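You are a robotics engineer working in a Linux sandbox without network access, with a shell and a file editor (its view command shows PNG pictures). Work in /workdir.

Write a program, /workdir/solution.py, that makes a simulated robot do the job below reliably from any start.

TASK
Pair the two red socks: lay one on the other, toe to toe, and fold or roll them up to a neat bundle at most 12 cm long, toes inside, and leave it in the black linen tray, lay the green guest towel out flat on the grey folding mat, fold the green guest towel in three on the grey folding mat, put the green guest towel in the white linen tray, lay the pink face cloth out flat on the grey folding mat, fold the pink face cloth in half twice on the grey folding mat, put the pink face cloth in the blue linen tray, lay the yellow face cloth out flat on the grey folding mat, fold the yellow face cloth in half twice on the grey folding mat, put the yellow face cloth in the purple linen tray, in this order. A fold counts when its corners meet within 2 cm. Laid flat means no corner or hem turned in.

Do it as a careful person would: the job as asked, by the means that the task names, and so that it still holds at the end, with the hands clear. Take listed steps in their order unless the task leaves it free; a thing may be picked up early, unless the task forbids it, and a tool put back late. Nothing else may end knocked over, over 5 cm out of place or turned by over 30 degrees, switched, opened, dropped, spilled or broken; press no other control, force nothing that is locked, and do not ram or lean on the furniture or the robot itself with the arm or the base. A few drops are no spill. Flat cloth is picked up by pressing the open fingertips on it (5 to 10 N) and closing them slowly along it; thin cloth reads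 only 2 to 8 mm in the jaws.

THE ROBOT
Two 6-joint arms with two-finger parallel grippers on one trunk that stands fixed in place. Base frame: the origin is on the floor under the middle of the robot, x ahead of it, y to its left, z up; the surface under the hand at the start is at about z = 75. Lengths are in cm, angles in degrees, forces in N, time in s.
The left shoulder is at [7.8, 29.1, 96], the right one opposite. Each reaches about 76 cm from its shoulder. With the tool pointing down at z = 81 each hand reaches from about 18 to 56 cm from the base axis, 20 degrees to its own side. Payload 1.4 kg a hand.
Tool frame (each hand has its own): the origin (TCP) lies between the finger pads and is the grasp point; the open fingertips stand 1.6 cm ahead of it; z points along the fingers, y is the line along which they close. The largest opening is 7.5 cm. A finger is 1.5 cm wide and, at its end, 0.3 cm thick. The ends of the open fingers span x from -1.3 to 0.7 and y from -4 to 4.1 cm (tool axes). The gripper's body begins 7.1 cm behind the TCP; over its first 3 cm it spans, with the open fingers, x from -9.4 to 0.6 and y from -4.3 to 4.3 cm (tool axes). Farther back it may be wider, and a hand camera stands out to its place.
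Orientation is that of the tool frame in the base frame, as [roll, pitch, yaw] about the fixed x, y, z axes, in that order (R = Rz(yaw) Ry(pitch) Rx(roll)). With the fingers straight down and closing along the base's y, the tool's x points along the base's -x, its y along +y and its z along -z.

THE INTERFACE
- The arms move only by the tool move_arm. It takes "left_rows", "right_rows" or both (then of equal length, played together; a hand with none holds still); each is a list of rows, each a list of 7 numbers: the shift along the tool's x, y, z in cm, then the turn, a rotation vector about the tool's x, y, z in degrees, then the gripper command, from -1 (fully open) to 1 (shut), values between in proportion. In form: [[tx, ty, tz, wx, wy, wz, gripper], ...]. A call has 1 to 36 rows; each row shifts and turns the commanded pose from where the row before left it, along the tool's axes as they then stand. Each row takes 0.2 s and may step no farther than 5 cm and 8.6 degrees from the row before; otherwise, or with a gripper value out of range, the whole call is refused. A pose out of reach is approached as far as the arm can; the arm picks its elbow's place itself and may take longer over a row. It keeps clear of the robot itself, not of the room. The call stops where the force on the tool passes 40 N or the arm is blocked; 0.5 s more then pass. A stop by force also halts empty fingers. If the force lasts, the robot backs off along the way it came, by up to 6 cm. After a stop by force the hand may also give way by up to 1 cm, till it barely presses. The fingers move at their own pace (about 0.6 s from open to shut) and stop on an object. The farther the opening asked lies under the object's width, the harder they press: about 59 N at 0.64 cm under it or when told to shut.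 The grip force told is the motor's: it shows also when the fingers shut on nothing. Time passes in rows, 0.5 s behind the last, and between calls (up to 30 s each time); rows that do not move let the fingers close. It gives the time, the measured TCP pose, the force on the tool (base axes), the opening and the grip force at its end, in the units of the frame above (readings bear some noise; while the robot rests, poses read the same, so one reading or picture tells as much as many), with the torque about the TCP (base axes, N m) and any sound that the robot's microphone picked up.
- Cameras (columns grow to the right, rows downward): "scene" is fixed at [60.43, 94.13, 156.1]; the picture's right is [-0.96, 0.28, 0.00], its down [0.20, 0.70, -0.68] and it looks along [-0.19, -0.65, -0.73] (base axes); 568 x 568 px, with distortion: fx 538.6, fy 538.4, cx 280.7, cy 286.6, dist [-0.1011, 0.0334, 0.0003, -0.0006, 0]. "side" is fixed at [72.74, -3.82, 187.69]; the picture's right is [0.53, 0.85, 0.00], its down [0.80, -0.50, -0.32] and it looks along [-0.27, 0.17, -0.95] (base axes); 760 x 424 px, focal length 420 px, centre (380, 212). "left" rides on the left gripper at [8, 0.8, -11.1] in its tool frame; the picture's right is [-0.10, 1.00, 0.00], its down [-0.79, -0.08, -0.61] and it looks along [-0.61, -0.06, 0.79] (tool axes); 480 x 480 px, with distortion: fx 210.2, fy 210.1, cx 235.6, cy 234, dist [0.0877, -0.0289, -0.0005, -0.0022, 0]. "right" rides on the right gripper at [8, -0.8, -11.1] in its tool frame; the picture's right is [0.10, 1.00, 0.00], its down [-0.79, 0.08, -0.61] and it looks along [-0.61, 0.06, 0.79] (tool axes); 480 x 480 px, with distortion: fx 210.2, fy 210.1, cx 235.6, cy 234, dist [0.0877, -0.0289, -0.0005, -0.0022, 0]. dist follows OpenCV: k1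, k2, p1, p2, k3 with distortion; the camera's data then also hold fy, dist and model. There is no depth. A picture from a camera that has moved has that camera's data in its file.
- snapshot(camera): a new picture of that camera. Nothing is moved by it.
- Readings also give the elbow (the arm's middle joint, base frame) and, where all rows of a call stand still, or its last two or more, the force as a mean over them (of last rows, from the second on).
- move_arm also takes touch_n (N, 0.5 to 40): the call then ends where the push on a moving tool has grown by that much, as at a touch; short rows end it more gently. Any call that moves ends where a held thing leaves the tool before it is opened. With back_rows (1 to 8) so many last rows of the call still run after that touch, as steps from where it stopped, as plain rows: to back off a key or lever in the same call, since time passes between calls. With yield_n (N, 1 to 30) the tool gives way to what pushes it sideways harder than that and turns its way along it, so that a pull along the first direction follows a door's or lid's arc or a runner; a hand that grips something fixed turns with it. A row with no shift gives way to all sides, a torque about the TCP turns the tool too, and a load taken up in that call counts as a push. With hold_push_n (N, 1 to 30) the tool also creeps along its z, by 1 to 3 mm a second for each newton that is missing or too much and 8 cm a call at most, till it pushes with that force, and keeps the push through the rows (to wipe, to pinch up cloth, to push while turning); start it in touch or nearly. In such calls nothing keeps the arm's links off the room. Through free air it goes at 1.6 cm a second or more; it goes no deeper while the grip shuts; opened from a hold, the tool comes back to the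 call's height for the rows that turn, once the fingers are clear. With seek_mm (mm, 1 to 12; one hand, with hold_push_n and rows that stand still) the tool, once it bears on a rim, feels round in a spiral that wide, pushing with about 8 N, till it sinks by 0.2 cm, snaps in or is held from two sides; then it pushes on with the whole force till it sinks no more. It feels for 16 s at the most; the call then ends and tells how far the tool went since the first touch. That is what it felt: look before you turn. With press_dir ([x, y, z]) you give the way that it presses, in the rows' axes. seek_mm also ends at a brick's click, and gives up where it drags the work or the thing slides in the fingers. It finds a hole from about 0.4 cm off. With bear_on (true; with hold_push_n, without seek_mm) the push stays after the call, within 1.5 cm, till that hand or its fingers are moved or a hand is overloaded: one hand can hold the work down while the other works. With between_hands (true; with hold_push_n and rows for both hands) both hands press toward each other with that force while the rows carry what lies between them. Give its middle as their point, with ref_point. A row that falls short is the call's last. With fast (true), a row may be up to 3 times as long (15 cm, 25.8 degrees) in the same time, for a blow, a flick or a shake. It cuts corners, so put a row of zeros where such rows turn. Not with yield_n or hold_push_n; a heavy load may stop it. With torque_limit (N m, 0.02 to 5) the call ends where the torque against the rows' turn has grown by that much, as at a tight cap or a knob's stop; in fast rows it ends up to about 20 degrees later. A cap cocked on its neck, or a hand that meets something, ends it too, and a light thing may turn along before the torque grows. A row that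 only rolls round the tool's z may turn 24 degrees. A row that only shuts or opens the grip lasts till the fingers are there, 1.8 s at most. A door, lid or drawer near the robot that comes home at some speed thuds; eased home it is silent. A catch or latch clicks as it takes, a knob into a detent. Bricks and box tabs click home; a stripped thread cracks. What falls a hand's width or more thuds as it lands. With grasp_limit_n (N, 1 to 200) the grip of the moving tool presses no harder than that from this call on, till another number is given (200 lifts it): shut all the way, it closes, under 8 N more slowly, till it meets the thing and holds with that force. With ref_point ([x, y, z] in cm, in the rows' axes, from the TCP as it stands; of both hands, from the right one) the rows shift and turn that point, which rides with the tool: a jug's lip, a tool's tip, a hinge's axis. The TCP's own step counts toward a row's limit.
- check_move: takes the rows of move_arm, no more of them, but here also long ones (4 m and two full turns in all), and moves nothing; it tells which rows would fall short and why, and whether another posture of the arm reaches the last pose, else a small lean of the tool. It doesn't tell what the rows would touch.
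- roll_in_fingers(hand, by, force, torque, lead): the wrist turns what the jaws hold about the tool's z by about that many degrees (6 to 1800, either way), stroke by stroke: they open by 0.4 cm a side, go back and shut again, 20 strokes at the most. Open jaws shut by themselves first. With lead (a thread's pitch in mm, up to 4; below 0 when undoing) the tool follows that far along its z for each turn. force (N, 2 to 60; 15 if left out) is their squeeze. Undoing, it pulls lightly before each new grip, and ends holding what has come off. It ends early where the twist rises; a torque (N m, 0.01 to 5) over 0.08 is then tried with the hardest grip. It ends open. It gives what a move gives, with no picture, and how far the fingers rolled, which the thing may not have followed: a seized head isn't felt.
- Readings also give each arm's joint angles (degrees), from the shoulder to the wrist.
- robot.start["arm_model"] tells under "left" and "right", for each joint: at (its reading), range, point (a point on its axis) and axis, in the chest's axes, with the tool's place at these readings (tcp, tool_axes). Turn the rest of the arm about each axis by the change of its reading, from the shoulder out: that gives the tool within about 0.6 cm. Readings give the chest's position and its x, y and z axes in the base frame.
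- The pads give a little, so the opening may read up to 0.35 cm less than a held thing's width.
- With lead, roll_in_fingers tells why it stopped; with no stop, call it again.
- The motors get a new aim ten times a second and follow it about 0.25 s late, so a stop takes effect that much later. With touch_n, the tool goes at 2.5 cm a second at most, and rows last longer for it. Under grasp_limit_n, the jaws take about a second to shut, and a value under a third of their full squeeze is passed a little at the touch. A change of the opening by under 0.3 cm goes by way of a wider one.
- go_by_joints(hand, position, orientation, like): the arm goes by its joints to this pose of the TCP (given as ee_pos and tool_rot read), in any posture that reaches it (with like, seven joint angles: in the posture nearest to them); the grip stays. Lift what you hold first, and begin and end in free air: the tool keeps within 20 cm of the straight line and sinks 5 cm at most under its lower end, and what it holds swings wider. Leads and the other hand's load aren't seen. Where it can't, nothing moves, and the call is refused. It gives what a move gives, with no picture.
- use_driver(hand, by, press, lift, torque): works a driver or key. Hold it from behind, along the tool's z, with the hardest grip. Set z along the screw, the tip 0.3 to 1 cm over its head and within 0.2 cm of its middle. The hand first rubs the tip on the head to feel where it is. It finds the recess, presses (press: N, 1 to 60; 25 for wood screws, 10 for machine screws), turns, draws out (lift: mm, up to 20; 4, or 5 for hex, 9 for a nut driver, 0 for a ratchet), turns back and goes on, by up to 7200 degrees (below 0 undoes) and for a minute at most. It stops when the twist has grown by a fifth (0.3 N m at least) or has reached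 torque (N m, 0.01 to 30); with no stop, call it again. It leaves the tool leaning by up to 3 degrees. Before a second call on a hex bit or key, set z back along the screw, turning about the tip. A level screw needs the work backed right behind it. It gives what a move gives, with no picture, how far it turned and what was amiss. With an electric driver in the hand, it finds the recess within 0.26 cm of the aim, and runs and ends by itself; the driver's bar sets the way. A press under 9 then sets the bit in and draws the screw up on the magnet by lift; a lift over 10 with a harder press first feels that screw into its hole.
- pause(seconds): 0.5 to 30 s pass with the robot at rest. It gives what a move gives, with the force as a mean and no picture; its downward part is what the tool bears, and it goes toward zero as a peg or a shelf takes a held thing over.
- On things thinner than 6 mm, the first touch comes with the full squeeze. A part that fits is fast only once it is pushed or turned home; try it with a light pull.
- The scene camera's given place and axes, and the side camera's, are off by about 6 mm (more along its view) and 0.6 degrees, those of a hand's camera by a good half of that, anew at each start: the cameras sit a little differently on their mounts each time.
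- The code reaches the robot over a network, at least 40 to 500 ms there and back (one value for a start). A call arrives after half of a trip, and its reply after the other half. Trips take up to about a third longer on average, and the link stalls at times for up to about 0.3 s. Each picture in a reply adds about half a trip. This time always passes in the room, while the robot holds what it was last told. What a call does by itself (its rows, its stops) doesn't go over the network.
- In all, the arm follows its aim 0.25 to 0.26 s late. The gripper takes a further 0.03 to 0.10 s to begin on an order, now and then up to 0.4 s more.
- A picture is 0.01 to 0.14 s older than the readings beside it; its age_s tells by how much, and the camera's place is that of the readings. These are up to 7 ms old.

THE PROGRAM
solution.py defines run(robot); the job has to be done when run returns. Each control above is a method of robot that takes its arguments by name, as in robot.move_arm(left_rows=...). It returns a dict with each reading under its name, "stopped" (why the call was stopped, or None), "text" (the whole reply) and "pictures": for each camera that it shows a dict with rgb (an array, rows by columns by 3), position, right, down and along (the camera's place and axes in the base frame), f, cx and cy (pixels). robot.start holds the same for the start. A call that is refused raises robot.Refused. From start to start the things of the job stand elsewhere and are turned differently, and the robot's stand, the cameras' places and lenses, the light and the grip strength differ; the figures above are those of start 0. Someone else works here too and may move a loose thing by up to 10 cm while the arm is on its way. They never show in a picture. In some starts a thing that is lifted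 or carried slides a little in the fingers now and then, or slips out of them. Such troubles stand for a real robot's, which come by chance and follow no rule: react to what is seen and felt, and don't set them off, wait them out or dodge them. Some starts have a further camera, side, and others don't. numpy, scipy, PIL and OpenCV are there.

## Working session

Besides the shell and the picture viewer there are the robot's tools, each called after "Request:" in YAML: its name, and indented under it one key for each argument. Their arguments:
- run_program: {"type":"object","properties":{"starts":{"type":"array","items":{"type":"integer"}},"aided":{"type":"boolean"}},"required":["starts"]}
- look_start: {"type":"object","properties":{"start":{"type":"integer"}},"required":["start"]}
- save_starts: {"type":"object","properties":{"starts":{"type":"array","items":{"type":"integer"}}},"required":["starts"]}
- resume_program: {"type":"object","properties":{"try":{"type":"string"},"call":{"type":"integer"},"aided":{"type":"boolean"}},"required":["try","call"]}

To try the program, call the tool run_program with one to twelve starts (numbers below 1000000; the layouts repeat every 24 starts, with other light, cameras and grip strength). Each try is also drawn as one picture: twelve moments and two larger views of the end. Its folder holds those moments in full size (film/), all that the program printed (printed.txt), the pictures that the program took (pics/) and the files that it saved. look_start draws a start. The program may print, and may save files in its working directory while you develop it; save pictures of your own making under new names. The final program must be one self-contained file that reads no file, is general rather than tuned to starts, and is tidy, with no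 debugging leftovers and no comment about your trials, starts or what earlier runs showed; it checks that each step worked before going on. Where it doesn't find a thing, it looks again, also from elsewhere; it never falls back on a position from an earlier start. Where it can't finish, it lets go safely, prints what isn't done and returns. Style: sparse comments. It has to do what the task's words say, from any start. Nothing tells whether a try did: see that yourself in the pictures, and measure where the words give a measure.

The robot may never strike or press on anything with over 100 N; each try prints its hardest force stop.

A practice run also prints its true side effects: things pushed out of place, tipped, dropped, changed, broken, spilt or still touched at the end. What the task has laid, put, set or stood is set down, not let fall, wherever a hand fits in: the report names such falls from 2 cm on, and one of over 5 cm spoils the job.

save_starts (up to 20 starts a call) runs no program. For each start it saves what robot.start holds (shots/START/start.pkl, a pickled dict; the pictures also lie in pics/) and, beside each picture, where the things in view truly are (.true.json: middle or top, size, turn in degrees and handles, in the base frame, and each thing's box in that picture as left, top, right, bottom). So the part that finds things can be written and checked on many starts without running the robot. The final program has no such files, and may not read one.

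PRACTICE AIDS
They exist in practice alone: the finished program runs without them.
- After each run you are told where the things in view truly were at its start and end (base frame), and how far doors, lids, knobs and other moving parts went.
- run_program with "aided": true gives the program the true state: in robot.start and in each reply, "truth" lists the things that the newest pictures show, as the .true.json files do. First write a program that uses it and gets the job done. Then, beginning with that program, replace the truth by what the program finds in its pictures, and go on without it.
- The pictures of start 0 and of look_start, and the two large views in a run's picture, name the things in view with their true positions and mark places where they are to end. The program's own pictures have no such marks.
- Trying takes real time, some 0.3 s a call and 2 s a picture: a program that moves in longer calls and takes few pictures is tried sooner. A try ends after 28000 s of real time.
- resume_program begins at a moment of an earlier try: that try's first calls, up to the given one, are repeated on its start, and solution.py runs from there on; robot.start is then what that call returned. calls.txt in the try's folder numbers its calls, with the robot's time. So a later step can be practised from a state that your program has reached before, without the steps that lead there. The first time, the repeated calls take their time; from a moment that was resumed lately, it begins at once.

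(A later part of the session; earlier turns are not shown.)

```bash
cd /workdir; cat src/d_rig.py src/e_see.py
```

```text
# ---------------------------------------------------------------- motion

CRUISE_Z = 85.0
BLOCKED = 10.0  # plans that cost this much can't be carried out

# tilts (about x and y) and spins (about z) by which a carrying hand may depart from the axes wished for
OFFSETS = np.array(sorted(((x, y, spin) for x in range(-72, 73, 8) for y in range(-72, 73, 8) if math.hypot(x, y) < 73
                           for spin in (0, 15, -15, 30, -30, 50, -50, 75, -75)), key=norm), float)
OFFSET_TURNS = (Rotation.from_rotvec(OFFSETS * [1, 1, 0], degrees=True)
                * Rotation.from_rotvec(OFFSETS * [0, 0, 1], degrees=True)).as_matrix()


def between(a, b, t):
    return a[0] + t * (b[0] - a[0]), a[1] @ rot(t * rotvec(a[1].T @ b[1]))


def other(hand):
    return HANDS[1 - HANDS.index(hand)]


def jaws(opening):
    return 1 - 2 * min(opening, 7.5) / 7.5


def tip_pose(tip, R):
    return tip - TIP * R[..., 2], R


def parked(hand):
    yaw = 55 * SIDE[hand]
    return at(arm_base(hand) + 22 * toward(yaw), 97), tool_frame(yaw)


class Rig:
    """Moves the hands and takes pictures, all in true poses."""

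    def __init__(self, robot):
        self.robot, self.now, self.world = robot, robot.start, World()
        self.command = {h: self.reading(h) for h in HANDS}
        self.grip = {h: jaws(self.gap(h)) for h in HANDS}

    def reading(self, hand):
        R = Rotation.from_euler("xyz", self.now[hand + "_tool_rot"], degrees=True).as_matrix()
        return np.array(self.now[hand + "_ee_pos"], float), R

    def pose(self, hand):
        return self.world.true_pose(hand, self.reading(hand))

    def tip(self, hand):
        p, R = self.pose(hand)
        return p + TIP * R[:, 2]

    def aim(self, hand):
        return self.world.true_pose(hand, self.command[hand])

    def gap(self, hand):
        return self.now[hand + "_finger_gap"]

    def force(self, hand):
        return np.array(self.now.get(hand + "_mean force", self.now[hand + "_contact_force"]), float)

    def mask_arms(self, view):
        for h in HANDS:
            p, R = self.reading(h)
            if h == view.name:
                view.free[310:, 60:440] = 0
                for s in (-1, 1):
                    y = self.gap(h) / 2
                    finger = [(1.3, y - 0.5, 1.9), (1.3, y + 0.9, 1.9), (1.0, y + 2.9, -5.5), (1.0, y - 0.5, -7),
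                              (-5, y - 0.6, -7), (-1.5, y - 0.6, 1.6)]
                    uv = view.project(p + (np.array(finger) * [1, s, 1]) @ R.T)
                    cv2.fillConvexPoly(view.free, cv2.convexHull(uv[uv[:, 0] > -1e3].astype(np.int32)), 0.0)
                continue
            pts = forward(h, inverse(h, *self.pose(h)))[2]
            for uv, depth, r in zip(view.project(pts), (pts - view.pos) @ view.R[:, 2], OUTER_RADII + 0.7):
                if depth > r and uv[0] > -1e3:
                    cv2.circle(view.free, (int(uv[0]), int(uv[1])), int(view.K[0, 0] * r / depth) + 2, 0.0, -1)
        return view

    def view_of(self, name, pic, **options):
        view = self.mask_arms(View(name, pic))
        return self.world.place(view, self.reading(name) if name in HANDS else None, **options)

    def look(self, name, **options):
        return self.view_of(name, self.robot.snapshot(camera=name)["pictures"][name], **options)

    # planning

    def room(self, hand, p, R):
        """For many poses: the room left to joint limits, robot and table, and the arm's balls."""
        q = self.world.read_joints(hand, p, R)
        pts = forward(hand, q)[2]
        slack = np.minimum(q - LIMITS[:, 0], LIMITS[:, 1] - q).min(1)
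        height = (p[:, 2:] + R[:, 2] @ HAND_BALLS[:, :3].T - HAND_BALLS[:, 5]).min(1)
        return np.min([slack / 4, body_gap(hand, pts) - 1.2, height], 0), pts

    def choose(self, wishes, rise=0.0):
        """wishes: hand -> (fingertip, axes to choose from, their costs). Returns the cost and each hand's choice."""
        ranked = []
        for h, (tip, Rs, cost) in wishes.items():
            room, pts = self.room(h, *tip_pose(tip, Rs))
            if rise:
                room = np.minimum(room, self.room(h, *tip_pose(tip + rise * UP, Rs))[0])
            cost = cost + (room < 0) * (BLOCKED - 5 * room) + 0.3 * np.clip(1.5 - room, 0, 1.5)
            order = np.argsort(cost)[:120]
            ranked.append((order, cost[order], pts[order]))
        if len(ranked) == 1:
            return ranked[0][1][0], {h: ranked[0][0][0] for h in wishes}
        (ia, ca, a), (ib, cb, b) = ranked
        if arm_gaps(a[:1], b[:1]) > 3.5:
            return ca[0] + cb[0], dict(zip(wishes, (ia[0], ib[0])))
        gap = arm_gaps(a, b)
        total = ca[:, None] + cb + 0.6 * np.maximum(3.5 - gap, 0) + (gap < 1.2) * BLOCKED
        i, j = np.unravel_index(total.argmin(), total.shape)
        return total[i, j], dict(zip(wishes, (ia[i], ib[j])))

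    def route(self, paths, square=False):
        """paths: hand -> list of (fingertip, axes wished for). Returns the worst cost and poses within reach.
        With `square` the hand rather not turns in a way that would make flat cloth hang askew."""
        poses, last, worst = {h: [] for h in paths}, {}, 0.0
        for stops in zip(*paths.values()):
            for count in (60, len(OFFSETS)):
                offsets, wishes = OFFSETS[:count], {}
                for h, (tip, R) in zip(paths, stops):
                    cost = ((offsets / [40, 40, 45]) ** 2 + ((offsets - last.get(h, offsets)) / 40) ** 2).sum(1)
                    cost += square * ((offsets[:, :2] @ R[:2, 1]) ** 2 + offsets[:, 2] ** 2) / 12 ** 2
                    wishes[h] = (tip, OFFSET_TURNS[:count] @ R, cost)
                cost, chosen = self.choose(wishes)
                if cost < 0.5:
                    break
            worst = max(worst, cost)
            for h, i in chosen.items():
                last[h] = 0.7 * OFFSETS[i]
                poses[h].append(tip_pose(wishes[h][0], wishes[h][1][i]))
        return worst, poses

    def swing(self, starts, goals):
        """Poses along the joints' straight way, kept high in between, and the least room on it."""
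        t, poses, pts, room = np.linspace(0, 1, 13)[:, None], {}, [], 9.0
        for h in HANDS:
            a, b = starts[h], goals.get(h, starts[h])
            q = (1 - t) * inverse(h, *a) + t * inverse(h, *b)
            q[1:-1] = np.clip(q[1:-1], *LIMITS.T)
            p, R, _ = forward(h, q)
            ramps = [end[0][2] + 1.5 * np.linalg.norm(p[:, :2] - end[0][:2], axis=1) for end in (a, b)]
            p[:, 2] = np.maximum(p[:, 2], np.minimum(np.minimum(*ramps), CRUISE_Z + TIP))
            left, balls = self.room(h, p, R)
            pts.append(balls)
            if h in goals:
                poses[h], room = list(zip(p, R))[1:], min(room, left[1:-1].min() - min(left[0], left[-1], 0) + 0.4)
        gap = np.diag(arm_gaps(*pts))
        needed = np.minimum(np.minimum(gap[0] + 4 * t[:, 0], gap[-1] + 4 - 4 * t[:, 0]), 4.3)
        return poses, min(room, (gap - needed)[1:-1].min() + 0.5)

    # moving

    def play(self, tracks, onward=0, **options):
        """tracks: hand -> list of (position, axes, grip), one a row. Returns why it ended early, or None.
        Up to `onward` times it goes on past a row that falls short or the loss of what a hand held."""
        count, first = max(len(t) for t in tracks.values()), 0
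        while first < count:
            rows = {}
            for h, track in tracks.items():
                p, R = self.command[h]
                rows[h + "_rows"] = []
                for i in range(first, min(first + 36, count)):
                    *pose, g = track[min(i, len(track) - 1)]
                    p2, R2, _ = forward(h, self.world.read_joints(h, *pose))
                    shift, turn = R.T @ (p2 - p), rotvec(R.T @ R2)
                    share = 1 / max(1.0, norm(shift) / 4.95, norm(turn) / 8.5)
                    shift, turn = shift * share * (norm(shift) > 0.02), turn * share * (norm(turn) > 0.05)
                    rows[h + "_rows"].append([float(v) for v in (*shift, *turn, g)])
                    p, R = p + R @ shift, R @ rot(turn)
                self.command[h], self.grip[h] = (p, R), g
            self.now = self.robot.move_arm(**rows, **options)
            why = self.now["stopped"] or next((s for s in self.now["text"].split("\n") if "out of reach" in s), None)
            if not why:
                first += 36
                continue
            for h in tracks:
                self.command[h] = self.reading(h)
            row = re.search(r"row (\d+)", why)
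            if not (onward and row and ("out of reach" in why or "left the tool" in why)):
                return why
            first, onward = first + max(1, int(row.group(1))), onward - 1
        return None

    def go(self, poses, step, grip=None, ease=False, **options):
        """Straight through each hand's list of poses, at `step` cm a row at most; the hands pass theirs together."""
        ways = {h: [self.aim(h)] + p for h, p in poses.items()}
        legs = np.max([[max(norm(b[0] - a[0]) / step, norm(rotvec(a[1].T @ b[1])) / 7.8,
                            np.abs(wrap(inverse(h, *b) - inverse(h, *a)))[:3].max() / 8, 1e-3)
                        for a, b in zip(way, way[1:])] for h, way in ways.items()], 0)
        clock = np.r_[0, np.cumsum(legs)]
        marks = np.linspace(0, clock[-1], math.ceil(clock[-1]) + 1)[1:]
        if ease:
            marks = np.r_[marks[:-1], clock[-1] - marks[0] * vec(0.35, 0, 0)]
        stops = np.interp(marks, clock, np.arange(len(clock)) * (1 - 1e-9))
        return self.play({h: [(*between(way[int(s)], way[int(s) + 1], s % 1), self.grip[h] if grip is None else grip)
                              for s in stops] for h, way in ways.items()}, **options)

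    def carry(self, paths, step=3.5, square=False, **options):
        """paths: hand -> list of (fingertip, axes wished for)."""
        why = self.go(self.route(paths, square)[1], step, onward=4, **options)
        if why and "as much as was asked" not in why:
            raise Upset(why)

    def plan_travel(self, goals):
        """The least room on the best way to the goals, and its legs; the hands move together or in turn."""
        here, aside = {h: self.aim(h) for h in HANDS}, {h: parked(h) for h in HANDS}
        goals = {**aside, **goals}
        plans = [[goals]] + [[{h: goals[h]}, goals] for h in HANDS] + [[{h: aside[h]}, goals] for h in HANDS]
        best = (-1e9, None)
        for plan in plans + [[aside, goals]] + [[{h: aside[h]}, aside, {h: goals[h]}, goals] for h in HANDS]:
            state, legs = dict(here), []
            for leg in plan:
                leg = {h: g for h, g in leg.items() if norm(g[0] - state[h][0]) + norm(g[1] - state[h][1]) > 0.05
                       and not (g is aside[h] and norm(g[0] - state[h][0]) < 3)}
                if leg:
                    legs.append(self.swing(state, leg))
                    state.update(leg)
            room = min((leg[1] for leg in legs), default=0.0)
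            if room > best[0]:
                best = (room, [leg[0] for leg in legs])
            if room >= 0:
                break
        return best

    def part_arms(self):
        """Steps each hand away from the other arm. False if they are well apart already."""
        steps = np.array(list(itertools.product((0, -6, 6), (0, -6, 6), (0, 6))))
        for turn, h in enumerate(HANDS * 2):
            (p, R), (q, S) = self.aim(h), self.aim(other(h))
            room, pts = self.room(h, p + steps, np.array([R] * len(steps)))
            gaps = arm_gaps(pts, self.room(other(h), q[None], S[None])[1])[:, 0]
            if gaps[0] > 10:
                return turn > 0
            self.robot.say("part", h, gaps[0])  #DEV
            self.go({h: [(p + steps[(gaps + 5 * np.minimum(room, 0)).argmax()], R)]}, 3.0)
        return True

    def travel(self, goals):
        """Takes empty hands to their goals; a hand without one stands aside. Returns why they didn't get there, or None."""
        for attempt in range(4):
            room, legs = self.plan_travel(goals)
            if room < -0.5 and attempt < 2 and self.part_arms():
                continue
            why = next(filter(None, (self.go(poses, 4.4, OPEN, ease=True, onward=3) for poses in legs)), None)
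            if not (why and "other arm" in why and self.part_arms()):
                break
        return why
# ---------------------------------------------------------------- shapes

CLOTH_Z = 75.7
STEP = 0.25  # spacing of an outline's points


def cross(a, b):
    return a[..., 0] * b[..., 1] - a[..., 1] * b[..., 0]


def line_through(pts):
    mid = pts.mean(0)
    along = np.linalg.svd(pts - mid, full_matrices=False)[2][0]
    return mid, along * (1 if along @ (pts[-1] - pts[0]) >= 0 else -1)


def meeting(a, b):
    return a[0] + a[1] * cross(b[0] - a[0], b[1]) / (cross(a[1], b[1]) + 1e-9)


def likeness(ch, colour):
    """1 at the colour, -1 at any other; cloth says nothing about the mat or tray under it."""
    own = TINT_TABLE[TINT_NAMES.index("grey" if colour in GREYS else colour)]
    ways = [own - t for t in TINT_TABLE if (t != own).any()]
    like = np.clip(np.min([1 + (ch[..., :2] - own) @ w * (2 / (w @ w)) for w in ways], 0), -1, 1)
    if colour in GREYS:
        like = np.minimum(like, np.interp(ch[..., 2], *GREYS[colour]))
    if colour in CLOTH_COLOURS:
        return like
    return like * ~np.isin(nearest_tint(ch)[0], [TINT_NAMES.index(name) for name in CLOTH_COLOURS])


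class Patch:
    """A square of the table from above: over 0 where it has the colour, under 0 where not, 0 where unseen."""

    def __init__(self, views, colour, centre, half, z=CLOTH_Z, cell=0.2):
        self.origin, self.cell, self.views, self.colour, self.z = centre - half, cell, views, colour, z
        grid = raised(self.origin + cell * np.indices((round(2 * half / cell) + 1,) * 2).transpose(1, 2, 0), z)
        total, shade, weight = np.zeros((3,) + grid.shape[:2])
        for view in views:
            uv = view.project(grid)
            ch = sample(view.ch, uv)
            w = (sample(view.free, uv) > 0.99) * (view.K[0, 0] * (view.pos[2] - z) / ((grid - view.pos) ** 2).sum(-1)) ** 6
            total, shade, weight = total + w * likeness(ch, colour), shade + w * ch[..., 2], weight + w
        self.seen = weight > 0
        self.value, self.shade = ((a / np.maximum(weight, 1e-12)).astype(np.float32) for a in (total, shade))

    def at(self, pts, layer=None):
        return sample(self.value if layer is None else layer, ((pts - self.origin) / self.cell)[..., ::-1])

    def outlines(self, least=12.0):
        """The pieces of that colour, largest first."""
        disc = cv2.getStructuringElement(cv2.MORPH_ELLIPSE, (3, 3))
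        mask = cv2.morphologyEx((cv2.GaussianBlur(self.value, (0, 0), 0.6) > 0.02).astype(np.uint8), cv2.MORPH_OPEN, disc)
        labels, count = ndimage.label(mask)
        sizes = np.bincount(labels.ravel())[1:] * self.cell ** 2
        return [Outline(self, ndimage.binary_fill_holes(labels == k + 1)) for k in np.argsort(-sizes) if sizes[k] > least]

    def fit_rectangle(self, size, yaws, middle=0.15):
        """Score up to 1, centre and yaw of the rectangle whose border parts the colour best from the rest."""
        n, best = math.ceil((math.hypot(*size) / 2 + 2) / self.cell), (-2.0,)
        grid = self.cell * (np.indices((2 * n + 1,) * 2).transpose(1, 2, 0) - n)
        for yaw in yaws:
            out = (np.abs(grid @ rot([0, 0, yaw])[:2, :2]) - np.divide(size, 2)).max(-1)
            kernel = np.interp(out, (-2.5, -1.5, -0.2, 0.2, 1.2, 2.0), (middle, 1, 1, -1, -1, 0)).astype(np.float32)
            score = cv2.filter2D(self.value, -1, kernel / np.abs(kernel).sum(), borderType=cv2.BORDER_CONSTANT)
            place = self.origin + self.cell * np.array(np.unravel_index(score.argmax(), score.shape))
            best = max(best, (float(score.max()), place, yaw), key=lambda b: b[0])
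        return best

    def shift_to(self, close, point, radius=4.5, reach=3.0):
        """How far what lies around `point` has moved in a closer look, and how much is then left unexplained."""
        around = np.mgrid[-radius:radius + 0.1:0.3, -radius:radius + 0.1:0.3].reshape(2, -1).T
        around = around[np.linalg.norm(around, axis=1) < radius] + point
        shifts = np.mgrid[-reach:reach + 0.01:0.15, -reach:reach + 0.01:0.15].reshape(2, -1).T
        now, before = np.clip(2 * close.at(around), -1, 1), np.clip(2 * self.at(around - shifts[:, None]), -1, 1)
        off = (np.abs(now) * (now - before) ** 2).sum(1) / (4 * np.abs(now).sum() + 1e-6)
        k = (off + 0.006 * (shifts ** 2).sum(1)).argmin()
        return shifts[k], off[k]


class Corner:
    """A point where an outline turns sharply outward."""

    def __init__(self, outline, i):
        P = np.roll(outline.pts, -i, 0)
        lines = [line_through(side) for side in (P[-3:-13:-1], P[3:13])]
        apex = meeting(*lines)
        self.point = P[0] + (apex - P[0]) * min(1.0, 0.3 / (norm(apex - P[0]) + 1e-6))
        self.out = heading(lines[1][1]) + (heading(lines[0][1]) - heading(lines[1][1])) % 360 / 2 + 180
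        self.angle = (heading(P[-6] - P[0]) - heading(P[6] - P[0])) % 360
        self.run = min(STEP * int(np.argmax(np.r_[np.abs(cross(way[3:60] - mid, along)) > 0.5, True]))
                       for way, (mid, along) in zip((P[::-1], P), lines))
        near = outline.cells[np.linalg.norm(outline.cells - self.point, axis=1) < 3.5]
        near = near[outline.distance(near) > 0.4]
        self.ripple = float(outline.patch.at(near, outline.patch.shade).std()) if len(near) > 6 else 0.3

    def chance(self, expected):
        """Of being one of the cloth's own corners: those are sharp, smooth, straight-sided and where they were left."""
        off = min((norm(self.point - p) for p in expected), default=99.0)
        odds = (3.06 * math.exp(-(off / 3) ** 2) - 1.75 * np.clip(self.angle - 92, 0, 70) / 20
                - 0.87 * math.log(self.ripple + 0.02) + 1.06 * math.log(self.run + 1) - 1.7)
        return 1 / (1 + math.exp(-odds))


class Outline:
    """The border of a piece, counter-clockwise."""

    def __init__(self, patch, mask):
        self.patch, self.cells = patch, patch.origin + patch.cell * np.argwhere(mask)
        self.area, self.centre = len(self.cells) * patch.cell ** 2, self.cells.mean(0)
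        hidden = np.pad(~patch.seen, 1, constant_values=True)
        self.hidden = patch.origin + patch.cell * np.argwhere(mask & ndimage.binary_dilation(hidden, iterations=2)[1:-1, 1:-1])
        ring = max(cv2.findContours(mask.astype(np.uint8), cv2.RETR_EXTERNAL, cv2.CHAIN_APPROX_NONE)[0], key=len)
        ring = ndimage.gaussian_filter1d(patch.origin + patch.cell * ring[:, 0, ::-1], 1.0, axis=0, mode="wrap")
        ring = ring[::1 if cross(ring, np.roll(ring, -1, 0)).sum() > 0 else -1]
        ring = np.r_[ring, ring[:1]]
        run = np.r_[0, np.cumsum(np.linalg.norm(np.diff(ring, axis=0), axis=1))]
        marks = np.linspace(0, run[-1], max(48, round(run[-1] / STEP)), endpoint=False)
        self.pts = np.stack([np.interp(marks, run, ring[:, k]) for k in range(2)], 1)

    def corners(self):
        P, turn = self.pts, 0
        for k in (4, 9):
            a, b = P - np.roll(P, k, 0), np.roll(P, -k, 0) - P
            turn = turn + np.degrees(np.arctan2(cross(a, b), (a * b).sum(1))) / 2
        peaks = np.flatnonzero((turn == ndimage.maximum_filter1d(turn, 13, mode="wrap")) & (turn > 30))
        return [Corner(self, i) for i in peaks]

    def distance(self, pts):
        return np.linalg.norm(np.asarray(pts)[..., None, :] - self.pts, axis=-1).min(-1)

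    def length(self):
        return max(cv2.minAreaRect(self.pts.astype(np.float32))[1])

    def quad(self):
        """The four straight sides that fit best, as corners counter-clockwise."""
        (x, y), size, yaw = cv2.minAreaRect(self.pts.astype(np.float32))
        corners = rectangle(vec(x, y), yaw, size)
        for reach in (2.0, 0.7):
            lines = []
            for a, b in zip(corners, np.roll(corners, -1, 0)):
                along, rel = unit(b - a), self.pts - a
                t = rel @ along / (norm(b - a) + 1e-6)
                near = (t > 0.08) & (t < 0.92) & (np.abs(cross(along, rel)) < reach)
                line = line_through(self.pts[near][np.argsort(t[near])]) if near.sum() > 0.4 * norm(b - a) / STEP > 2 else None
                lines.append(line or (a, along))
            corners = np.array([meeting(lines[k - 1], lines[k]) for k in range(4)])
        return corners

    def misfit(self, corners):
        """How far the outline strays from a polygon."""
        return float(self.distance(np.linspace(corners, np.roll(corners, -1, 0), 25, endpoint=False)).max())


def sides(corners):
    return np.linalg.norm(np.roll(corners, -1, 0) - corners, axis=1)


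def outward(corners):
    """The outward normal of each side."""
    return (np.roll(corners, -1, 0) - corners)[:, ::-1] * [1, -1] / sides(corners)[:, None]


def side_facing(corners, way):
    return int((outward(corners) @ way).argmax())


def off_square(corners, size):
    """How far a quad's sides and diagonals are from those of a rectangle of that size."""
    lengths = min(np.abs(np.roll(sides(corners), k) - np.tile(size, 2)).max() for k in (0, 1))
    return max(lengths, abs(norm(corners[0] - corners[2]) - norm(corners[1] - corners[3])) / 2)


class Sock:
    """A flat sock: the middles of toe, bend and cuff, and the ways that foot and leg point."""

    def __init__(self, outline):
        self.outline, P, cells = outline, outline.pts, outline.cells
        span = np.linalg.norm(P[:, None] - P, axis=-1)
        i, j = np.unravel_index(span.argmax(), span.shape)
        chord, mid = unit(P[j] - P[i]), (P[i] + P[j]) / 2

        def beyond(point, way):
            t = (cells - point) @ way
            return cells[t > min(2.8, np.quantile(t, 0.8))]

        limbs = [beyond(mid, s * chord) for s in (1, -1)]
        for _ in range(2):
            lines = [line_through(limb) for limb in limbs]
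            lines = [(m, way * np.sign(way @ (m - mid))) for m, way in lines]
            self.bend = meeting(*lines) if abs(cross(lines[0][1], lines[1][1])) > 0.25 else outline.centre
            limbs = [beyond(self.bend, way) for _, way in lines]
        ends = []
        for limb, (m, way) in zip(limbs, lines):
            t = (limb - m) @ way
            last = limb[t > t.max() - 3].mean(0)
            ends.append(((t > t.max() - 1.3).sum(), last + way * (t.max() - (last - m) @ way), way))
        (_, self.toe, self.foot), (_, self.cuff, self.leg) = sorted(ends, key=lambda e: e[0])
        self.length = norm(self.toe - self.bend) + norm(self.cuff - self.bend)


class Tray:
    def __init__(self, colour, size):
        self.colour, self.size, self.centre, self.yaw = colour, size, None, 0.0

    def locate(self, views, centre, half):
        """Score, centre and yaw; only the tray's footprint has its colour at the heights of both rim and table."""
        rim, foot = (Patch(views, self.colour, centre, half, z, 0.5 if half > 40 else 0.25) for z in (RIM_Z, TABLE_Z + 0.3))
        rim.value = np.minimum(rim.value, foot.value)
        rim.value[:max(0, round((PLATE[0] - rim.origin[0]) / rim.cell))] = 0
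        yaw = rim.fit_rectangle(self.size, range(-90, 90, 6) if self.size[0] != self.size[1] else range(-45, 45, 6))[2]
        return rim.fit_rectangle(self.size, yaw + np.arange(-4, 5.0))

    def update(self, views, least=0.3):
        """Looks for the tray around its last place; False if it isn't seen there."""
        score, *place = self.locate(views, self.centre, max(self.size) / 2 + 13)
        if score > least:
            self.centre, self.yaw = place
        return score > least

    def corners(self, grow=0.0):
        return rectangle(self.centre, self.yaw, np.add(self.size, 2 * grow))

    def beyond(self, pts):
        """How far points lie outside the rim; below 0 inside."""
        return (np.abs((pts - self.centre) @ rot([0, 0, self.yaw])[:2, :2]) - np.divide(self.size, 2)).max(-1)
```

```bash
cd /workdir; cat src/i_socks.py src/j_job.py src/x_dev.py src/dev.py
```

```text
# ---------------------------------------------------------------- socks

SOCK_AREA, SOCK_LENGTH = 182.0, 31.0
SOCK_BITE = 2.0


def flat_sock(outline, most):
    """The piece as a sock, if it is as long as one and covers at most `most` times as much."""
    if not 0.75 < outline.area / SOCK_AREA < most or outline.length() < 0.8 * SOCK_LENGTH:
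        return None
    sock = Sock(outline)
    return sock if abs(sock.length - SOCK_LENGTH) < 2.5 else None


class Valet(Folder):
    """Pairs the socks, too."""

    def end_spot(self, end, way, bite, lip, layers=1, dip=4.0, **more):
        bite += 0.6 * self.misses(end)
        return Spot(end - bite * way, heading(way), 25, bite + lip, layers, dip, **more), bite

    def plan_stack(self, top, low):
        """Cost and grips for laying one sock on the other by toe and cuff."""
        spots = []
        for end, way, goal, goal_way, bite, past in ((top.cuff, top.leg, low.cuff, low.leg, SOCK_BITE, 0.9),
                                                     (top.toe, top.foot, low.toe, low.foot, SOCK_BITE + 0.4, 1.5)):
            spot, bite = self.end_spot(end, way, bite, 1.2, turn=wrap(heading(goal_way) - heading(way)))
            spot.ends = goal - (bite - past) * goal_way
            spots.append(spot)
        plans = []
        for hands in (HANDS, HANDS[::-1]):
            cost, grips = self.plan_pinch(dict(zip(hands, spots)))
            cost += self.route({h: [(at(g.ends, MAT_Z + 1.2), g.turned(1))] for h, g in grips.items()})[0]
            plans.append((cost + abs(spots[0].turn) / 20, grips, top, low))
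        return cheapest(plans)

    def stack(self, socks):
        """Lifts one sock by its ends and trails it onto the other, heel first. False if that can't be done."""
        cost, grips, top, low = min((self.plan_stack(*pair) for pair in (socks, socks[::-1])),
                                    key=lambda plan: plan[0] + norm(plan[3].bend - self.on_mat(-6, 0)) / 3)
        self.robot.say("stack", cost, top.bend, low.bend)  #DEV
        if cost >= BLOCKED:
            return False
        if self.pinch(top.outline, grips):
            heel = at(low.bend - sum(g.ends for g in grips.values()) / 2, 0)
            sag, heel, paths = norm(heel), unit(heel), {}
            for h, g in grips.items():
                end = at(g.ends, MAT_Z + 1.2)
                stops = [g.tip, g.tip + heel * 2 + UP * (sag + 5), end + heel * (sag + 3) + UP * (sag + 4), end + heel * 1.5 + UP * 0.8]
                paths[h] = [(p, g.turned(min(1, k / 5))) for k, p in enumerate(
                    [p for a, b in zip(stops, stops[1:]) for p in np.linspace(a, b, 4)[1:]] + [end])]
            self.carry(paths, 3.0)
            self.let_go(grips)
        return True

    def straighten(self, outline, lane):
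        """Takes a sock, or a tangle of both, by one end and lays it across the mat, toe to the right."""
        P, plans = outline.pts, []
        for p in (P[i] for i in np.unravel_index(spatial.distance.cdist(P, P).argmax(), (len(P),) * 2)):
            way = unit(p - outline.cells[np.linalg.norm(outline.cells - p, axis=1) < 6].mean(0))
            spot = self.end_spot(p, way, 3.0, 1.0)[0]
            plans += [self.plan_pinch({h: spot}) for h in HANDS if self.misses(p) < 2]
        cost, grips = cheapest(plans + [(BLOCKED, None)])
        grips = grips if cost < BLOCKED else self.any_hold(outline)
        if self.pinch(outline, grips):
            self.drape(grips, SOCK_LENGTH, (lane,), (90, 270))

    def fold_socks(self, outline, plan, height):
        """One fold of the pair; the outline after it."""
        for _ in range(3):
            cost, grips = self.plan_over([plan(outline)])
            done = cost < BLOCKED and self.turn_over(outline, grips, height, 0.75)
            before, outline = outline, self.survey("red", outline.pts, CLOTH_Z + 0.8)[0]
            self.robot.socks("fold", outline)  #DEV
            if done and outline.length() < 0.75 * before.length():
                return outline
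            if abs(outline.length() - before.length()) > 2.5:
                break
        raise Upset("the socks won't fold")

    def bundle(self, pair):
        """Folds the feet onto the legs, then the heels over the toes. Returns the outline."""
        def feet(outline):
            sock = Sock(outline)
            spot, bite = self.end_spot(sock.toe, sock.foot, 3.6, 1.2, 2, self.robot.vary("toedip", 7.0, 13.0), least=0.4)
            inner = perp(sock.leg) * np.sign(cross(sock.leg, sock.foot))
            spot.ends = sock.bend + sock.leg * (norm(sock.toe - sock.bend) - bite - self.robot.vary("short", 2.3, 3.3)) + self.robot.vary("inner", 0.3, 1.0) * inner
            spot.turn = wrap(heading(sock.leg) - heading(-sock.foot))
            return spot

        def heels(outline):
            rel = outline.cells - outline.centre
            along = (rel @ pair.leg)[np.abs(cross(pair.leg, rel)) < 1]
            spot, _ = self.end_spot(outline.centre + pair.leg * along.min(), -pair.leg, 3.0, 1.6, 4, self.robot.vary("heeldip", 12.0, 18.0), least=0.5)
            spot.ends = outline.centre + pair.leg * (along.max() - self.robot.vary("cover", 0.8, 2.0))
            return spot

        outline = self.fold_socks(self.fold_socks(pair.outline, feet, 1.5), heels, 2.6)
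        if outline.length() > 11.8 + self.slack:
            raise Upset("the bundle is too long")
        return outline

    def plan_bundle(self, outline, pair, tray):
        """Cost and grips that sweep the bundle up from its side, by a hand that leans as it has to at the tray,
        and the heading on which to set it down: crease first, so that cuffs that hang are drawn under it."""
        plans, leans, inner = [], vec(0, 7, 14, 21, 27, 32, 37), perp(pair.leg) * np.sign(cross(pair.leg, pair.foot))
        for h, (out, penalty) in itertools.product(HANDS, ((inner, 0.0), (-inner, 1.0))):
            way, rel = tray.centre - arm_base(h), outline.cells - outline.centre
            middle = tray.centre - unit(way) * np.clip(norm(way) - 63, 0, 2.0)
            cost, chosen = self.choose({h: (np.array([at(middle, MAT_Z + 1.5)] * len(leans)), tool_frame(heading(way), leans), leans / 20)})
            reach = (rel @ out)[np.abs(cross(out, rel)) < 1].max() - self.robot.vary("bbite", 5.4)
            spot = Spot(outline.centre + reach * out, heading(out), 10, self.robot.vary("bbite", 5.4) + 1.3, 4, self.robot.vary("bdip", 22.0),
                        least=0.5, lean=(leans[chosen[h]], 7), push=self.robot.vary("bpush", 6.0), squeeze=self.robot.vary("squeeze", 7.0))
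            own, grips = self.plan_pinch({h: spot})
            bearing = heading(outline.centre - arm_base(h))
            spot.turn = heading(way) - bearing - wrap(grips[h].yaw - bearing) + grips[h].out - spot.out
            grips[h].ends = middle + (reach + 0.5) * toward(spot.out + spot.turn)
            own += self.route({h: [(at(grips[h].ends, MAT_Z + 1.6), grips[h].spun(1))]})[0]
            plans.append((own + cost / 2 + penalty, grips, heading(self.robot.vary("lead", 0.4, 1.2) * out - pair.leg) + spot.turn))
        return cheapest(plans)

    def stow_bundle(self, outline, pair):
        """Carries the bundle shut, and sets it down in the black tray."""
        tray = self.find_tray("black")
        for _ in range(3):
            cost, grips, way = self.plan_bundle(outline, pair, tray)
            self.robot.say("bundle", cost, way, *[x for h, g in grips.items() for x in (h, g.out, g.yaw, g.spot.lean[0], math.degrees(math.acos(-g.axes[2, 2])), g.spot.turn)])  #DEV
            if self.pinch(outline, grips, hover=6):
                break
            outline = self.survey("red", outline.pts, CLOTH_Z + 1.0)[0]
            if outline.length() > 11.8 + self.slack:
                raise Upset("the bundle has come open")
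        else:
            raise Upset("can't get hold of the bundle")
        self.robot.plan = {}; self.robot.extra_look(grips)  #DEV
        self.lay_in(grips, tray, way, 5.5, 4)
        outline = self.survey("red", tray.corners(), CLOTH_Z + 1.2)[0]
        self.robot.socks("stowed", outline)  #DEV
        if tray.beyond(outline.centre) > 0 or outline.length() > 17:
            raise Upset("the bundle isn't in its tray")

    def do_socks(self):
        around, self.slack, afresh = self.world.mat(shrink=2), self.robot.vary("sockslack", 0.0), False
        for _ in range(16):
            pieces = self.survey("red", around)[:2]
            self.robot.socks("look", pieces[0])  #DEV
            socks = [None if afresh else flat_sock(piece, 1.2 if len(pieces) == 2 else 1.45) for piece in pieces]
            around, afresh = np.concatenate([self.world.mat(shrink=2)] + [piece.pts for piece in pieces]), False
            try:
                if len(pieces) == 1 and socks[0]:
                    return self.stow_bundle(self.bundle(socks[0]), socks[0])
                if not (len(pieces) == 2 and all(socks) and self.stack(socks)):
                    k = socks.index(None) if None in socks else int(np.argmax([piece.centre[0] for piece in pieces]))
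                    rest = pieces[k - 1].centre - self.on_mat(0, 0)
                    self.straighten(pieces[k], -3 if len(pieces) == 1 else -7 if rest[0] > 0 else 9)
                elif not self.missed:
                    around = min(pieces, key=lambda piece: norm(piece.centre - self.tip("left")[:2] / 2 - self.tip("right")[:2] / 2)).pts
            except Upset as upset:
                self.robot.say("UPSET", upset)  #DEV
                self.stand_down()
                self.slack, afresh, around = self.slack + 0.3, True, None
        raise Failed("the red socks won't make a neat bundle")
# ---------------------------------------------------------------- the job

LINENS = (Linen("green", "guest towel", (39.3, 25.2), "white"), Linen("pink", "face cloth", (24.5, 24.5), "blue"),
          Linen("yellow", "face cloth", (24.5, 24.5), "purple"))


def run(robot):
    valet = Valet(robot)
    steps = [("pairing the red socks and leaving them in the black tray", valet.do_socks)]
    steps += [(f"folding the {linen.name} and putting it in the {linen.tray} tray", functools.partial(valet.do_linen, linen))
              for linen in LINENS]
    try:
        valet.get_bearings()
        while steps:
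            steps[0][1]()
            steps.pop(0)
    except (Failed, Upset, robot.Refused) as trouble:
        print(f"Stopped: {trouble}. Not done: {'; '.join(name for name, _ in steps)}.")
    valet.stand_down()
def run(robot):
    tap=Tap(robot,CAP); f=Valet(tap); tap.rig=f; tap.use_oracle=ORACLE; tap.P.update(FIXED)
    try:
        f.get_bearings()
        tap.say('trays',*[x for t in f.found_trays() for x in (t.colour,t.centre,tap.tray_error(t))])
        for name,job in [('socks',f.do_socks)]*(1+(tap.no in TWICE))+[(L.name,functools.partial(f.do_linen,L)) for L in (LINENS[:1]*ROUNDS if tap.no in TOWEL else LINENS[1:]*ROUNDS)]:
            try: tap.say('JOB',name); job(); tap.say('DONE',name)
            except Exception: tap.say('FAILED',traceback.format_exc()[-600:]); f.stand_down()
        f.stand_down(); tap.say('END')
    except (Exception,TimeUp): tap.say('ABORT',traceback.format_exc()[-300:])
CAP=3800; ORACLE=3.0; FIXED=dict(extra=1,corners=1,sockslack=2.5,rehearse=1); TOWEL=(145,149,151,165,166); ROUNDS=5; TWICE=()
import os, pickle, time, json, traceback
class TimeUp(BaseException): pass
TRAYNAME={'black':'linen sock','white':'linen towel','blue':'linen pink','purple':'linen yellow'}
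def plain(v):
    if isinstance(v,np.ndarray): return np.round(v,2).tolist()
    if isinstance(v,(np.floating,float)): return round(float(v),3)
    if isinstance(v,(np.integer,np.bool_)): return v.item()
    if isinstance(v,dict): return {k:plain(x) for k,x in v.items()}
    if isinstance(v,(list,tuple)): return [plain(x) for x in v]
    return v
def fold_error(stage,C,quad):
    """oracle: how far corners that should meet are apart"""
    C=C[:,:2]; D=np.linalg.norm(C[:,None]-C,axis=-1)
    if stage=='half': return min(max(D[0,1],D[2,3]),max(D[1,2],D[0,3]))
    if stage=='quarter': return D.max()
    if stage=='third': return np.linalg.norm(quad[:,None]-C,axis=-1).min(1).max()
    pairs=[(0,1),(2,3)] if D[0,1]+D[2,3]<D[1,2]+D[0,3] and abs(D[0,1]-25)<4 else [(1,2),(3,0)]
    d=np.sort(np.linalg.norm(C[:,None]-quad,axis=-1).min(1)); return max(d[1],abs(d[2]-13),abs(d[3]-13))
class Tap:
    """dev only: records every call"""
    def __init__(self, robot, cap=1e9):
        self.r=robot; self.start=robot.start; self.Refused=robot.Refused; self.t0=time.time(); self.time=robot.start.get('time_s',0); self.cap=cap
        self.f=open('log.pkl','wb'); self.out=open('say.txt','w'); self.n=0; self.P={}; self.V={}; self.plan={}
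        self.no=int(os.getcwd().split('start')[-1].split('_')[0]); self.T={}; self.take(robot.start); self.k=0; self.rng=np.random.default_rng(self.no+int(self.t0)%1000*1000)
        self.use_oracle=False
    def take(self,r):
        k=0
        for t in r.get('truth',[]):
            n=t['name']
            if n=='red sock': n+=str(k); k+=1
            self.T[n]=t
    def __getattr__(self, name):
        def call(**kw):
            if time.time()-self.t0>self.cap: raise TimeUp()
            r=getattr(self.r,name)(**kw); self.n+=1
            self.take(r)
            if 'time_s' in r: self.time=r['time_s']
            pickle.dump((name,kw,{k:v for k,v in r.items() if k!='pictures'},time.time()-self.t0),self.f); self.f.flush()
            if name=='move_arm':
                w=[l for l in r['text'].split('\n') if not l.startswith(('time_s','left_','right_','chest','left joints allow','right joints allow','stops so far')) and 'changed by as much' not in l]
                if w: self.say('   !',' | '.join(w).replace(', approached as far as the arm can','')[:200])
            return r
        return call
    def say(self,*a):
        f=lambda x:np.round(x,2 if np.size(x)==1 else 1).tolist() if isinstance(x,(np.ndarray,float,np.floating)) else x
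        print('[#%d %.0f/%.0f]'%(self.n,self.time,time.time()-self.t0),*[str(f(x)).replace(', ',',') for x in a],file=self.out,flush=True)
    def off(self):
        return at(self.rig.world.x[:2]-np.array(self.T['grey folding mat']['top'][:2]),0)
    def true(self,name,key='own_corners'):
        return np.array(self.T[name][key])+self.off() if name in self.T and 'grey folding mat' in self.T else None
    def tray_error(self,tray):
        t=self.true(TRAYNAME[tray.colour],'top')
        return None if t is None else tray.centre-t[:2]
    def keep(self,tag,views,found=(),**more):
        self.k+=1; os.makedirs('v',exist_ok=True)
        vs=[]
        for view in views:
            d={k:v for k,v in view.__dict__.items() if k not in('ch','free')}; d['free']=np.packbits(view.free>0.5); d['cast']=self.rig.world.cast.get(view.name); vs.append(d)
        pickle.dump(dict(views=vs,mat=self.rig.world.x[:3].copy(),T=dict(self.T),n=self.n,pts=[o.pts for o in found],z=found[0].patch.z if found else 75.7,**more),open('v/%03d_%s.pkl'%(self.k,tag),'wb'))
    def extra_look(self,hands,cam=None):
        if self.P.get('extra'):
            for h in ([cam] if cam else hands): self.keep('extra',[self.rig.look(h,own=False)])
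    def vary(self,name,*options,names=None):
        if name in self.P: return options[names.index(self.P[name])] if names else self.P[name]
        if name not in self.V:
            i=self.rng.integers(len(options)); self.V[name]=(i,names[i] if names else options[i])
        return options[self.V[name][0]]
    def fresh(self,*names):
        self.V={k:v for k,v in self.V.items() if names and k not in names}
    def result(self,**kw):
        kw.update(k=self.k,no=self.no,n=self.n,t=self.time,V={k:v[1] for k,v in self.V.items()})
        print(json.dumps(plain(kw)),file=open('res.jsonl','a'))
    def oracle(self,linen,rated,known):
        C=self.true(linen.name)
        if C is None: return self.say('   cand',[round(p,2) for c,p in rated if p>0.15])
        pickle.dump((self.k,linen.colour,known),open('known.pkl','ab'))
        d=[np.linalg.norm(C[:,:2]-c.point,axis=1).min() for c,_ in rated]
        self.say('   cand',[(round(p,2),round(float(x),1)) for (c,p),x in zip(rated,d) if p>0.15 or x<2])
    def pinched(self,grips):
        f=self.rig; self.say('shut',*[x for h in grips for x in (f.tip(h),f.force(h),f.gap(h),f.now[h+'_gripper_force'])])
        for h,g in grips.items():
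            self.result(what='pinch',hand=h,gap=f.gap(h),tip=g.tip,point=g.spot.point,out=g.out,opening=g.spot.opening,dip=g.spot.dip,layers=g.spot.layers,force=f.force(h),height=g.spot.height,over=g.spot.over,lean=math.degrees(math.acos(min(1,-g.axes[2,2]))))
    def planned(self,stage,linen,outline,cost,grips,way):
        self.say('PLAN',stage,cost,list(grips or ()),way,{k:v[1] for k,v in self.V.items()})
        self.plan=dict(colour=linen.colour,q0=outline.quad(),C0=self.true(linen.name),way=way,cost=cost,k0=self.k,grips={h:(g.spot.point,g.spot.ends,g.out) for h,g in (grips or {}).items()})
    def note(self,stage,linen,outline,verdict=None,**more):
        q=outline.quad(); C=self.true(linen.name); err=None; t=self.T.get(linen.name,{})
        if C is not None and stage not in('flat','again'):
            err=fold_error({'stowed':'third' if linen.colour=='green' else 'quarter'}.get(stage,stage.split('_')[-1]),C,q)
        self.say('NOTE',stage,verdict,sides(q),'misfit',outline.misfit(q),'off',off_square(q,more.get('size',linen.size)),'err',err,t.get('lies_open'),t.get('top_z'),C)
        tray=self.rig.trays[linen.tray]
        self.result(what=stage,name=linen.name,C=C,quad=q,misfit=outline.misfit(q),err=err,verdict=verdict,open=t.get('lies_open'),top=t.get('top_z'),
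                    tray=(tray.centre,tray.yaw),F=self.true(linen.name,'corners'),**(self.plan if stage!='flat' else {}),**more)
        if self.use_oracle and err is not None: return err<self.use_oracle+1.8*(linen.colour=='green') or stage=='stowed'
        return verdict
    def own(self,colour):
        return self.true({'green':'green guest towel','pink':'pink face cloth','yellow':'yellow face cloth'}.get(colour,'x'))
    def drifted(self,outline,grips,shifts):
        C,C0=self.own(outline.patch.colour),self.plan.get('C0')
        if C is None or C0 is None: return
        for h,g in grips.items():
            i=np.linalg.norm(C0[:,:2]-g.spot.mark,axis=1).argmin(); d=(C-C0)[i,:2]-g.spot.haul
            self.say('drift true',h,d,'seen',shifts.get(h)); self.result(what='drift',true=d,seen=shifts.get(h),haul=g.spot.haul,way=self.plan['way'],hand=h,outline=C0[i,:2]-g.spot.mark)
    def ended(self,outline,grips):
        self.result(what='ended',C=self.own(outline.patch.colour),tips={h:self.rig.tip(h) for h in grips},gaps={h:self.rig.gap(h) for h in grips},colour=outline.patch.colour)
    def corner_looks(self,outline,ways):
        if not self.P.get('corners'): return
        q=outline.quad()
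        for way in ways:
            k=corner_facing(q,way); v=self.rig.view_over(rectangle(q[k]+3*unit(q.mean(0)-q[k]),0,(3,3)),(90,93,87))
            self.keep('corner',[v],[outline],quad=q,corner=k)
    def track(self,tag,h):
        C=self.own(self.plan.get('colour'))
        if C is None: return
        self.say('TRACK',tag,'spread %.1f'%np.linalg.norm(C[:,None]-C,axis=-1).max(),C-self.rig.tip(h) if tag!='stowed' else C-at(C.mean(0),75.4))
        self.result(what='track',tag=tag,C=C,tip=self.rig.tip(h),colour=self.plan['colour'])
    def peek(self,h,grip):
        self.keep('peek',[self.rig.look(h,own=False)],point=grip.spot.point,out=grip.out,opening=grip.spot.opening,tip=self.rig.tip(h),colour=self.plan['colour']); self.track('peek',h)
    def open_corner(self,outline):
        C=self.own(outline.patch.colour); return unit(C[:,:2].mean(0)-outline.centre) if C is not None else vec(1,0)
    def rehearse(self,linen,outline,size,layers,handles):
        f=self.rig
        def pick():
            self.fresh()
            return handles if layers==4 or self.rng.random()<0.55 else ((handles[2][0],0.0,True),)+tuple((a,b+6,c) for a,b,c in handles[:2])
        err=fold_error('quarter' if layers==4 else 'third',self.true(linen.name),outline.quad())
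        for _ in range(self.P.get('rehearse',0)*(err>2.25)):
            q=outline.quad(); k=sides(q).argmax(); t=Tray('x',(16,16) if layers==4 else (30,17)); t.centre=q.mean(0); t.yaw=heading(q[(k+1)%4]-q[k])
            hs=pick()[:1]; cost,grips,way,hang=f.plan_stow(q,hs,layers,t); self.V['scoop']=(0,int(hs[0][2]))
            self.planned('rehearse',linen,outline,cost,grips,toward(way))
            if cost>=BLOCKED: break
            if f.pinch(outline,grips):
                f.stacked=[]; self.track('shut',*grips); f.moved_tray=lambda *a:0.0
                try: f.lay_in(grips,t,way,hang,layers)
                finally: del f.moved_tray
                outline=f.inspect(linen,outline.pts,size,layers,'mat_quarter' if layers==4 else 'mat_third')
                if layers==4: self.corner_looks(outline,[self.open_corner(outline)])
            else: outline=f.inspect(linen,outline.pts,size,layers,'again')
        return outline,pick()
    def socks(self,stage,outline):
        T=None
        if 'red sock1' in self.T: T=np.array([np.r_[self.true('red sock%d'%k),[self.true('red sock%d'%k,'neck')]] for k in (0,1)])
        self.say('SOCKS',stage,outline.area,outline.length(),None if T is None else np.linalg.norm(T[0]-T[1],axis=1))
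        self.result(what='sock'+stage,T=T,area=outline.area,length=outline.length(),centre=outline.centre,F=[self.true('red sock%d'%k,'corners') for k in (0,1)] if T is not None else None)
```

```bash
cd /workdir/runs; for s in 144 148; do echo == $s; grep -n -E "JOB|DONE|FAILED|UPSET|hold |NOTE stowed|tray |recheck|placed|ABORT|clear" 040_start$s/say.txt | cut -c1-190 | head -60; done
```

```text
== 144
2:[#0 0/1] JOB socks
21:[#34 68/605] tray black True [72.0,40.7] 13.0 [0.5,0.6]
26:[#42 86/1357] recheck True [-0.5,0.2] [-0.0,0.9]
29:[#47 95/1601] DONE socks
30:[#47 95/1601] JOB pink face cloth
33:[#50 99/1608] hold left [27.8,-20.7] 126.75 -31.75 right [26.0,-32.4] 224.42 20.58
51:[#77 160/1828] UPSET the pink face cloth lies askew
53:[#80 170/1841] hold left [28.9,11.4] 152.39 -37.39 right [29.2,-9.2] 235.43 9.57
79:[#126 262/2111] tray blue True [25.8,57.5] -3.0 [-0.4,0.4]
87:[#136 283/2192] recheck True [0.1,-0.1] [-0.2,0.3]
91:[#141 292/2226] NOTE stowed True [12.8,12.9,11.8,12.5] misfit 0.81 off 0.6 err 1.36 0.26 78.7 [[19.4,52.3,77.7],[20.1,51.2,75.7],[19.9,51.3,76.4],[19.8,51.0,77.7]]
93:[#141 292/2226] placed -0.8 -0.4 -0.45
94:[#143 294/2230] DONE pink face cloth
95:[#143 294/2230] JOB yellow face cloth
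98:[#146 299/2239] hold right [57.0,-14.4] 264.47 0.0
104:[#154 323/2306] hold left [28.7,18.0] 103.81 21.19 right [39.3,3.8] 365.82 49.18
112:[#165 357/2440] hold left [27.0,6.8] 121.68 3.32 right [38.4,-6.2] 357.61 47.39
120:[#176 388/2532] hold left [23.2,7.4] 98.59 16.41 right [26.7,-9.6] 237.72 7.28
128:[#189 422/2629] hold left [27.4,-8.2] 204.52 -89.52 right [45.8,-10.3] 302.83 -77.83
154:[#235 515/2862] tray purple True [43.9,56.6] 1.0 [-0.2,0.2]
162:[#245 536/2922] recheck True [-0.1,-0.1] [-0.3,0.1]
166:[#250 547/2958] NOTE stowed True [11.5,11.6,12.9,12.8] misfit 0.73 off 0.79 err 1.97 0.27 79.4 [[50.4,49.5,76.0],[49.2,50.5,78.5],[51.0,49.7,77.6],[51.1,50.0,77.1]]
168:[#250 547/2958] placed -1.19 0.29 -0.49
169:[#252 551/2964] DONE yellow face cloth
170:[#252 551/2964] JOB pink face cloth
173:[#255 554/2972] hold left [23.4,58.5] 130.25 0.0
179:[#263 578/3068] hold right [33.3,1.8] 148.83 0.0
185:[#271 604/3137] hold left [29.8,17.3] 79.71 45.29 right [35.1,-10.2] 283.42 -48.42
193:[#282 632/3224] hold left [27.6,18.6] 106.31 18.69 right [40.8,4.7] 358.78 56.22
201:[#295 668/3335] hold left [44.8,9.3] 60.77 -115.77 right [45.6,-10.0] 310.01 104.99
227:[#341 769/3587] tray blue True [25.6,57.3] -4.0 [-0.5,0.2]
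235:[#351 790/3659] recheck True [0.4,0.1] [-0.1,0.3]
239:[#356 799/3691] NOTE stowed True [11.7,12.8,11.9,12.7] misfit 0.52 off 0.59 err 1.0 0.25 78.9 [[20.3,51.0,77.5],[19.3,51.1,76.9],[19.5,51.2,76.3],[19.8,50.4,75.7]]
241:[#356 799/3691] placed -1.38 -0.3 -0.34
242:[#358 802/3695] DONE pink face cloth
243:[#358 802/3695] JOB yellow face cloth
246:[#361 806/3701] hold left [41.5,60.5] 195.28 0.0
252:[#369 832/3766] hold left [33.2,-13.2] 56.53 68.47 right [29.1,-24.3] 250.91 -25.91
257:[#374 846/3818] ABORT ution.py",line 572,in play
== 148
2:[#0 0/1] JOB socks
20:[#31 63/525] tray black True [71.1,26.2] -18.0 [0.5,0.3]
25:[#39 80/924] recheck True [-0.8,-1.2] [-0.2,-1.0]
28:[#44 88/1113] DONE socks
29:[#44 88/1113] JOB pink face cloth
32:[#49 96/1129] hold right [34.8,-49.5] 221.53 0.0
36:[#59 118/1197] clear green [58.9,0.2] [60.5,-1.6]
42:[#69 143/1294] hold left [33.3,4.2] 60.71 64.29 right [34.6,-21.9] 270.94 -35.94
50:[#80 170/1401] hold left [38.4,-13.8] 375.98 -50.98 right [26.6,-27.7] 258.49 156.51
58:[#93 205/1534] hold left [47.5,1.3] 420.19 -95.19 right [45.0,-18.5] 349.87 85.13
64:[#110 247/1709] clear green [45.4,-1.9] [60.4,-1.5]
70:[#120 271/1819] hold left [26.7,0.6] 135.0 -10.0 right [26.6,-18.9] 230.96 14.04
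96:[#168 358/2119] tray blue True [25.2,42.3] -1.0 [-0.2,0.8]
104:[#178 378/2186] recheck True [0.1,-0.6] [-0.1,0.1]
108:[#183 386/2216] NOTE stowed False [11.9,13.7,13.7,12.9] misfit 1.86 off 1.47 err 4.05 0.3 79.3 [[20.5,34.3,76.8],[19.9,35.0,76.1],[18.3,37.7,77.3],[18.7,36.0,76.0]]
110:[#183 386/2216] placed -0.61 -0.14 -0.55
111:[#185 388/2221] DONE pink face cloth
112:[#185 388/2221] JOB yellow face cloth
115:[#188 392/2229] hold right [53.8,-21.7] 138.41 0.0
119:[#198 415/2302] clear green [55.6,1.4] [60.3,-1.4]
125:[#206 440/2412] hold left [33.6,9.1] 101.79 23.21 right [29.3,-14.5] 284.69 -49.69
133:[#217 467/2498] hold left [34.5,-9.6] 372.67 -67.67 right [26.8,-26.0] 268.63 -33.63
139:[#230 500/2597] clear green [57.9,1.0] [60.3,-1.4]
144:[#243 525/2658] clear green [57.0,1.7] [60.3,-1.4]
150:[#253 547/2715] hold left [45.2,0.3] 408.76 86.24 right [25.8,-0.2] 155.62 89.38
176:[#301 638/2957] tray purple True [43.0,42.4] -1.0 [0.0,0.6]
184:[#311 658/3014] recheck True [-0.1,-0.4] [-0.1,0.2]
188:[#320 672/3047] NOTE stowed True [13.4,12.4,11.9,12.0] misfit 0.84 off 1.15 err 2.3 0.28 80.2 [[37.5,36.4,75.7],[37.8,35.0,75.9],[36.8,35.7,77.0],[37.8,37.3,78.5]]
190:[#320 672/3047] placed -0.58 -0.24 -0.72
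191:[#322 675/3052] DONE yellow face cloth
192:[#322 675/3052] JOB pink face cloth
195:[#325 678/3059] hold left [26.1,36.6] -90.93 0.0
201:[#333 708/3176] hold left [30.4,-3.6] 88.2 36.8 right [32.5,-15.3] 276.12 -41.12
209:[#345 738/3294] hold left [25.1,-3.9] 104.49 30.51 right [28.4,-15.0] 284.14 -49.14
215:[#352 753/3336] hold left [31.5,-7.4] 374.96 0.0
221:[#359 772/3386] hold left [20.8,-4.6] 101.57 23.43 right [24.7,-15.9] 277.24 -52.24
227:[#366 787/3421] hold left [20.4,-13.2] 262.25 0.0
233:[#376 816/3493] hold left [44.7,8.4] 395.74 -90.74 right [38.0,-10.3] 302.52 112.48
240:[#384 838/3585] UPSET stopped in row 18 (right hand): the force on the tool passed its limit at 46 N (the readings are from after the stop); the commanded pose is now the measured one
242:[#391 855/3629] hold left [35.0,2.9] 66.65 -121.65 right [39.8,-16.7] 321.42 93.58
250:[#404 889/3718] hold left [46.2,0.4] 424.08 -99.08 right [45.6,-20.2] 310.07 104.93
258:[#417 922/3793] hold left [44.3,1.9] 408.38 -103.38 right [44.5,-18.5] 313.05 101.95
261:[#420 927/3800] ABORT ution.py",line 572,in play
```

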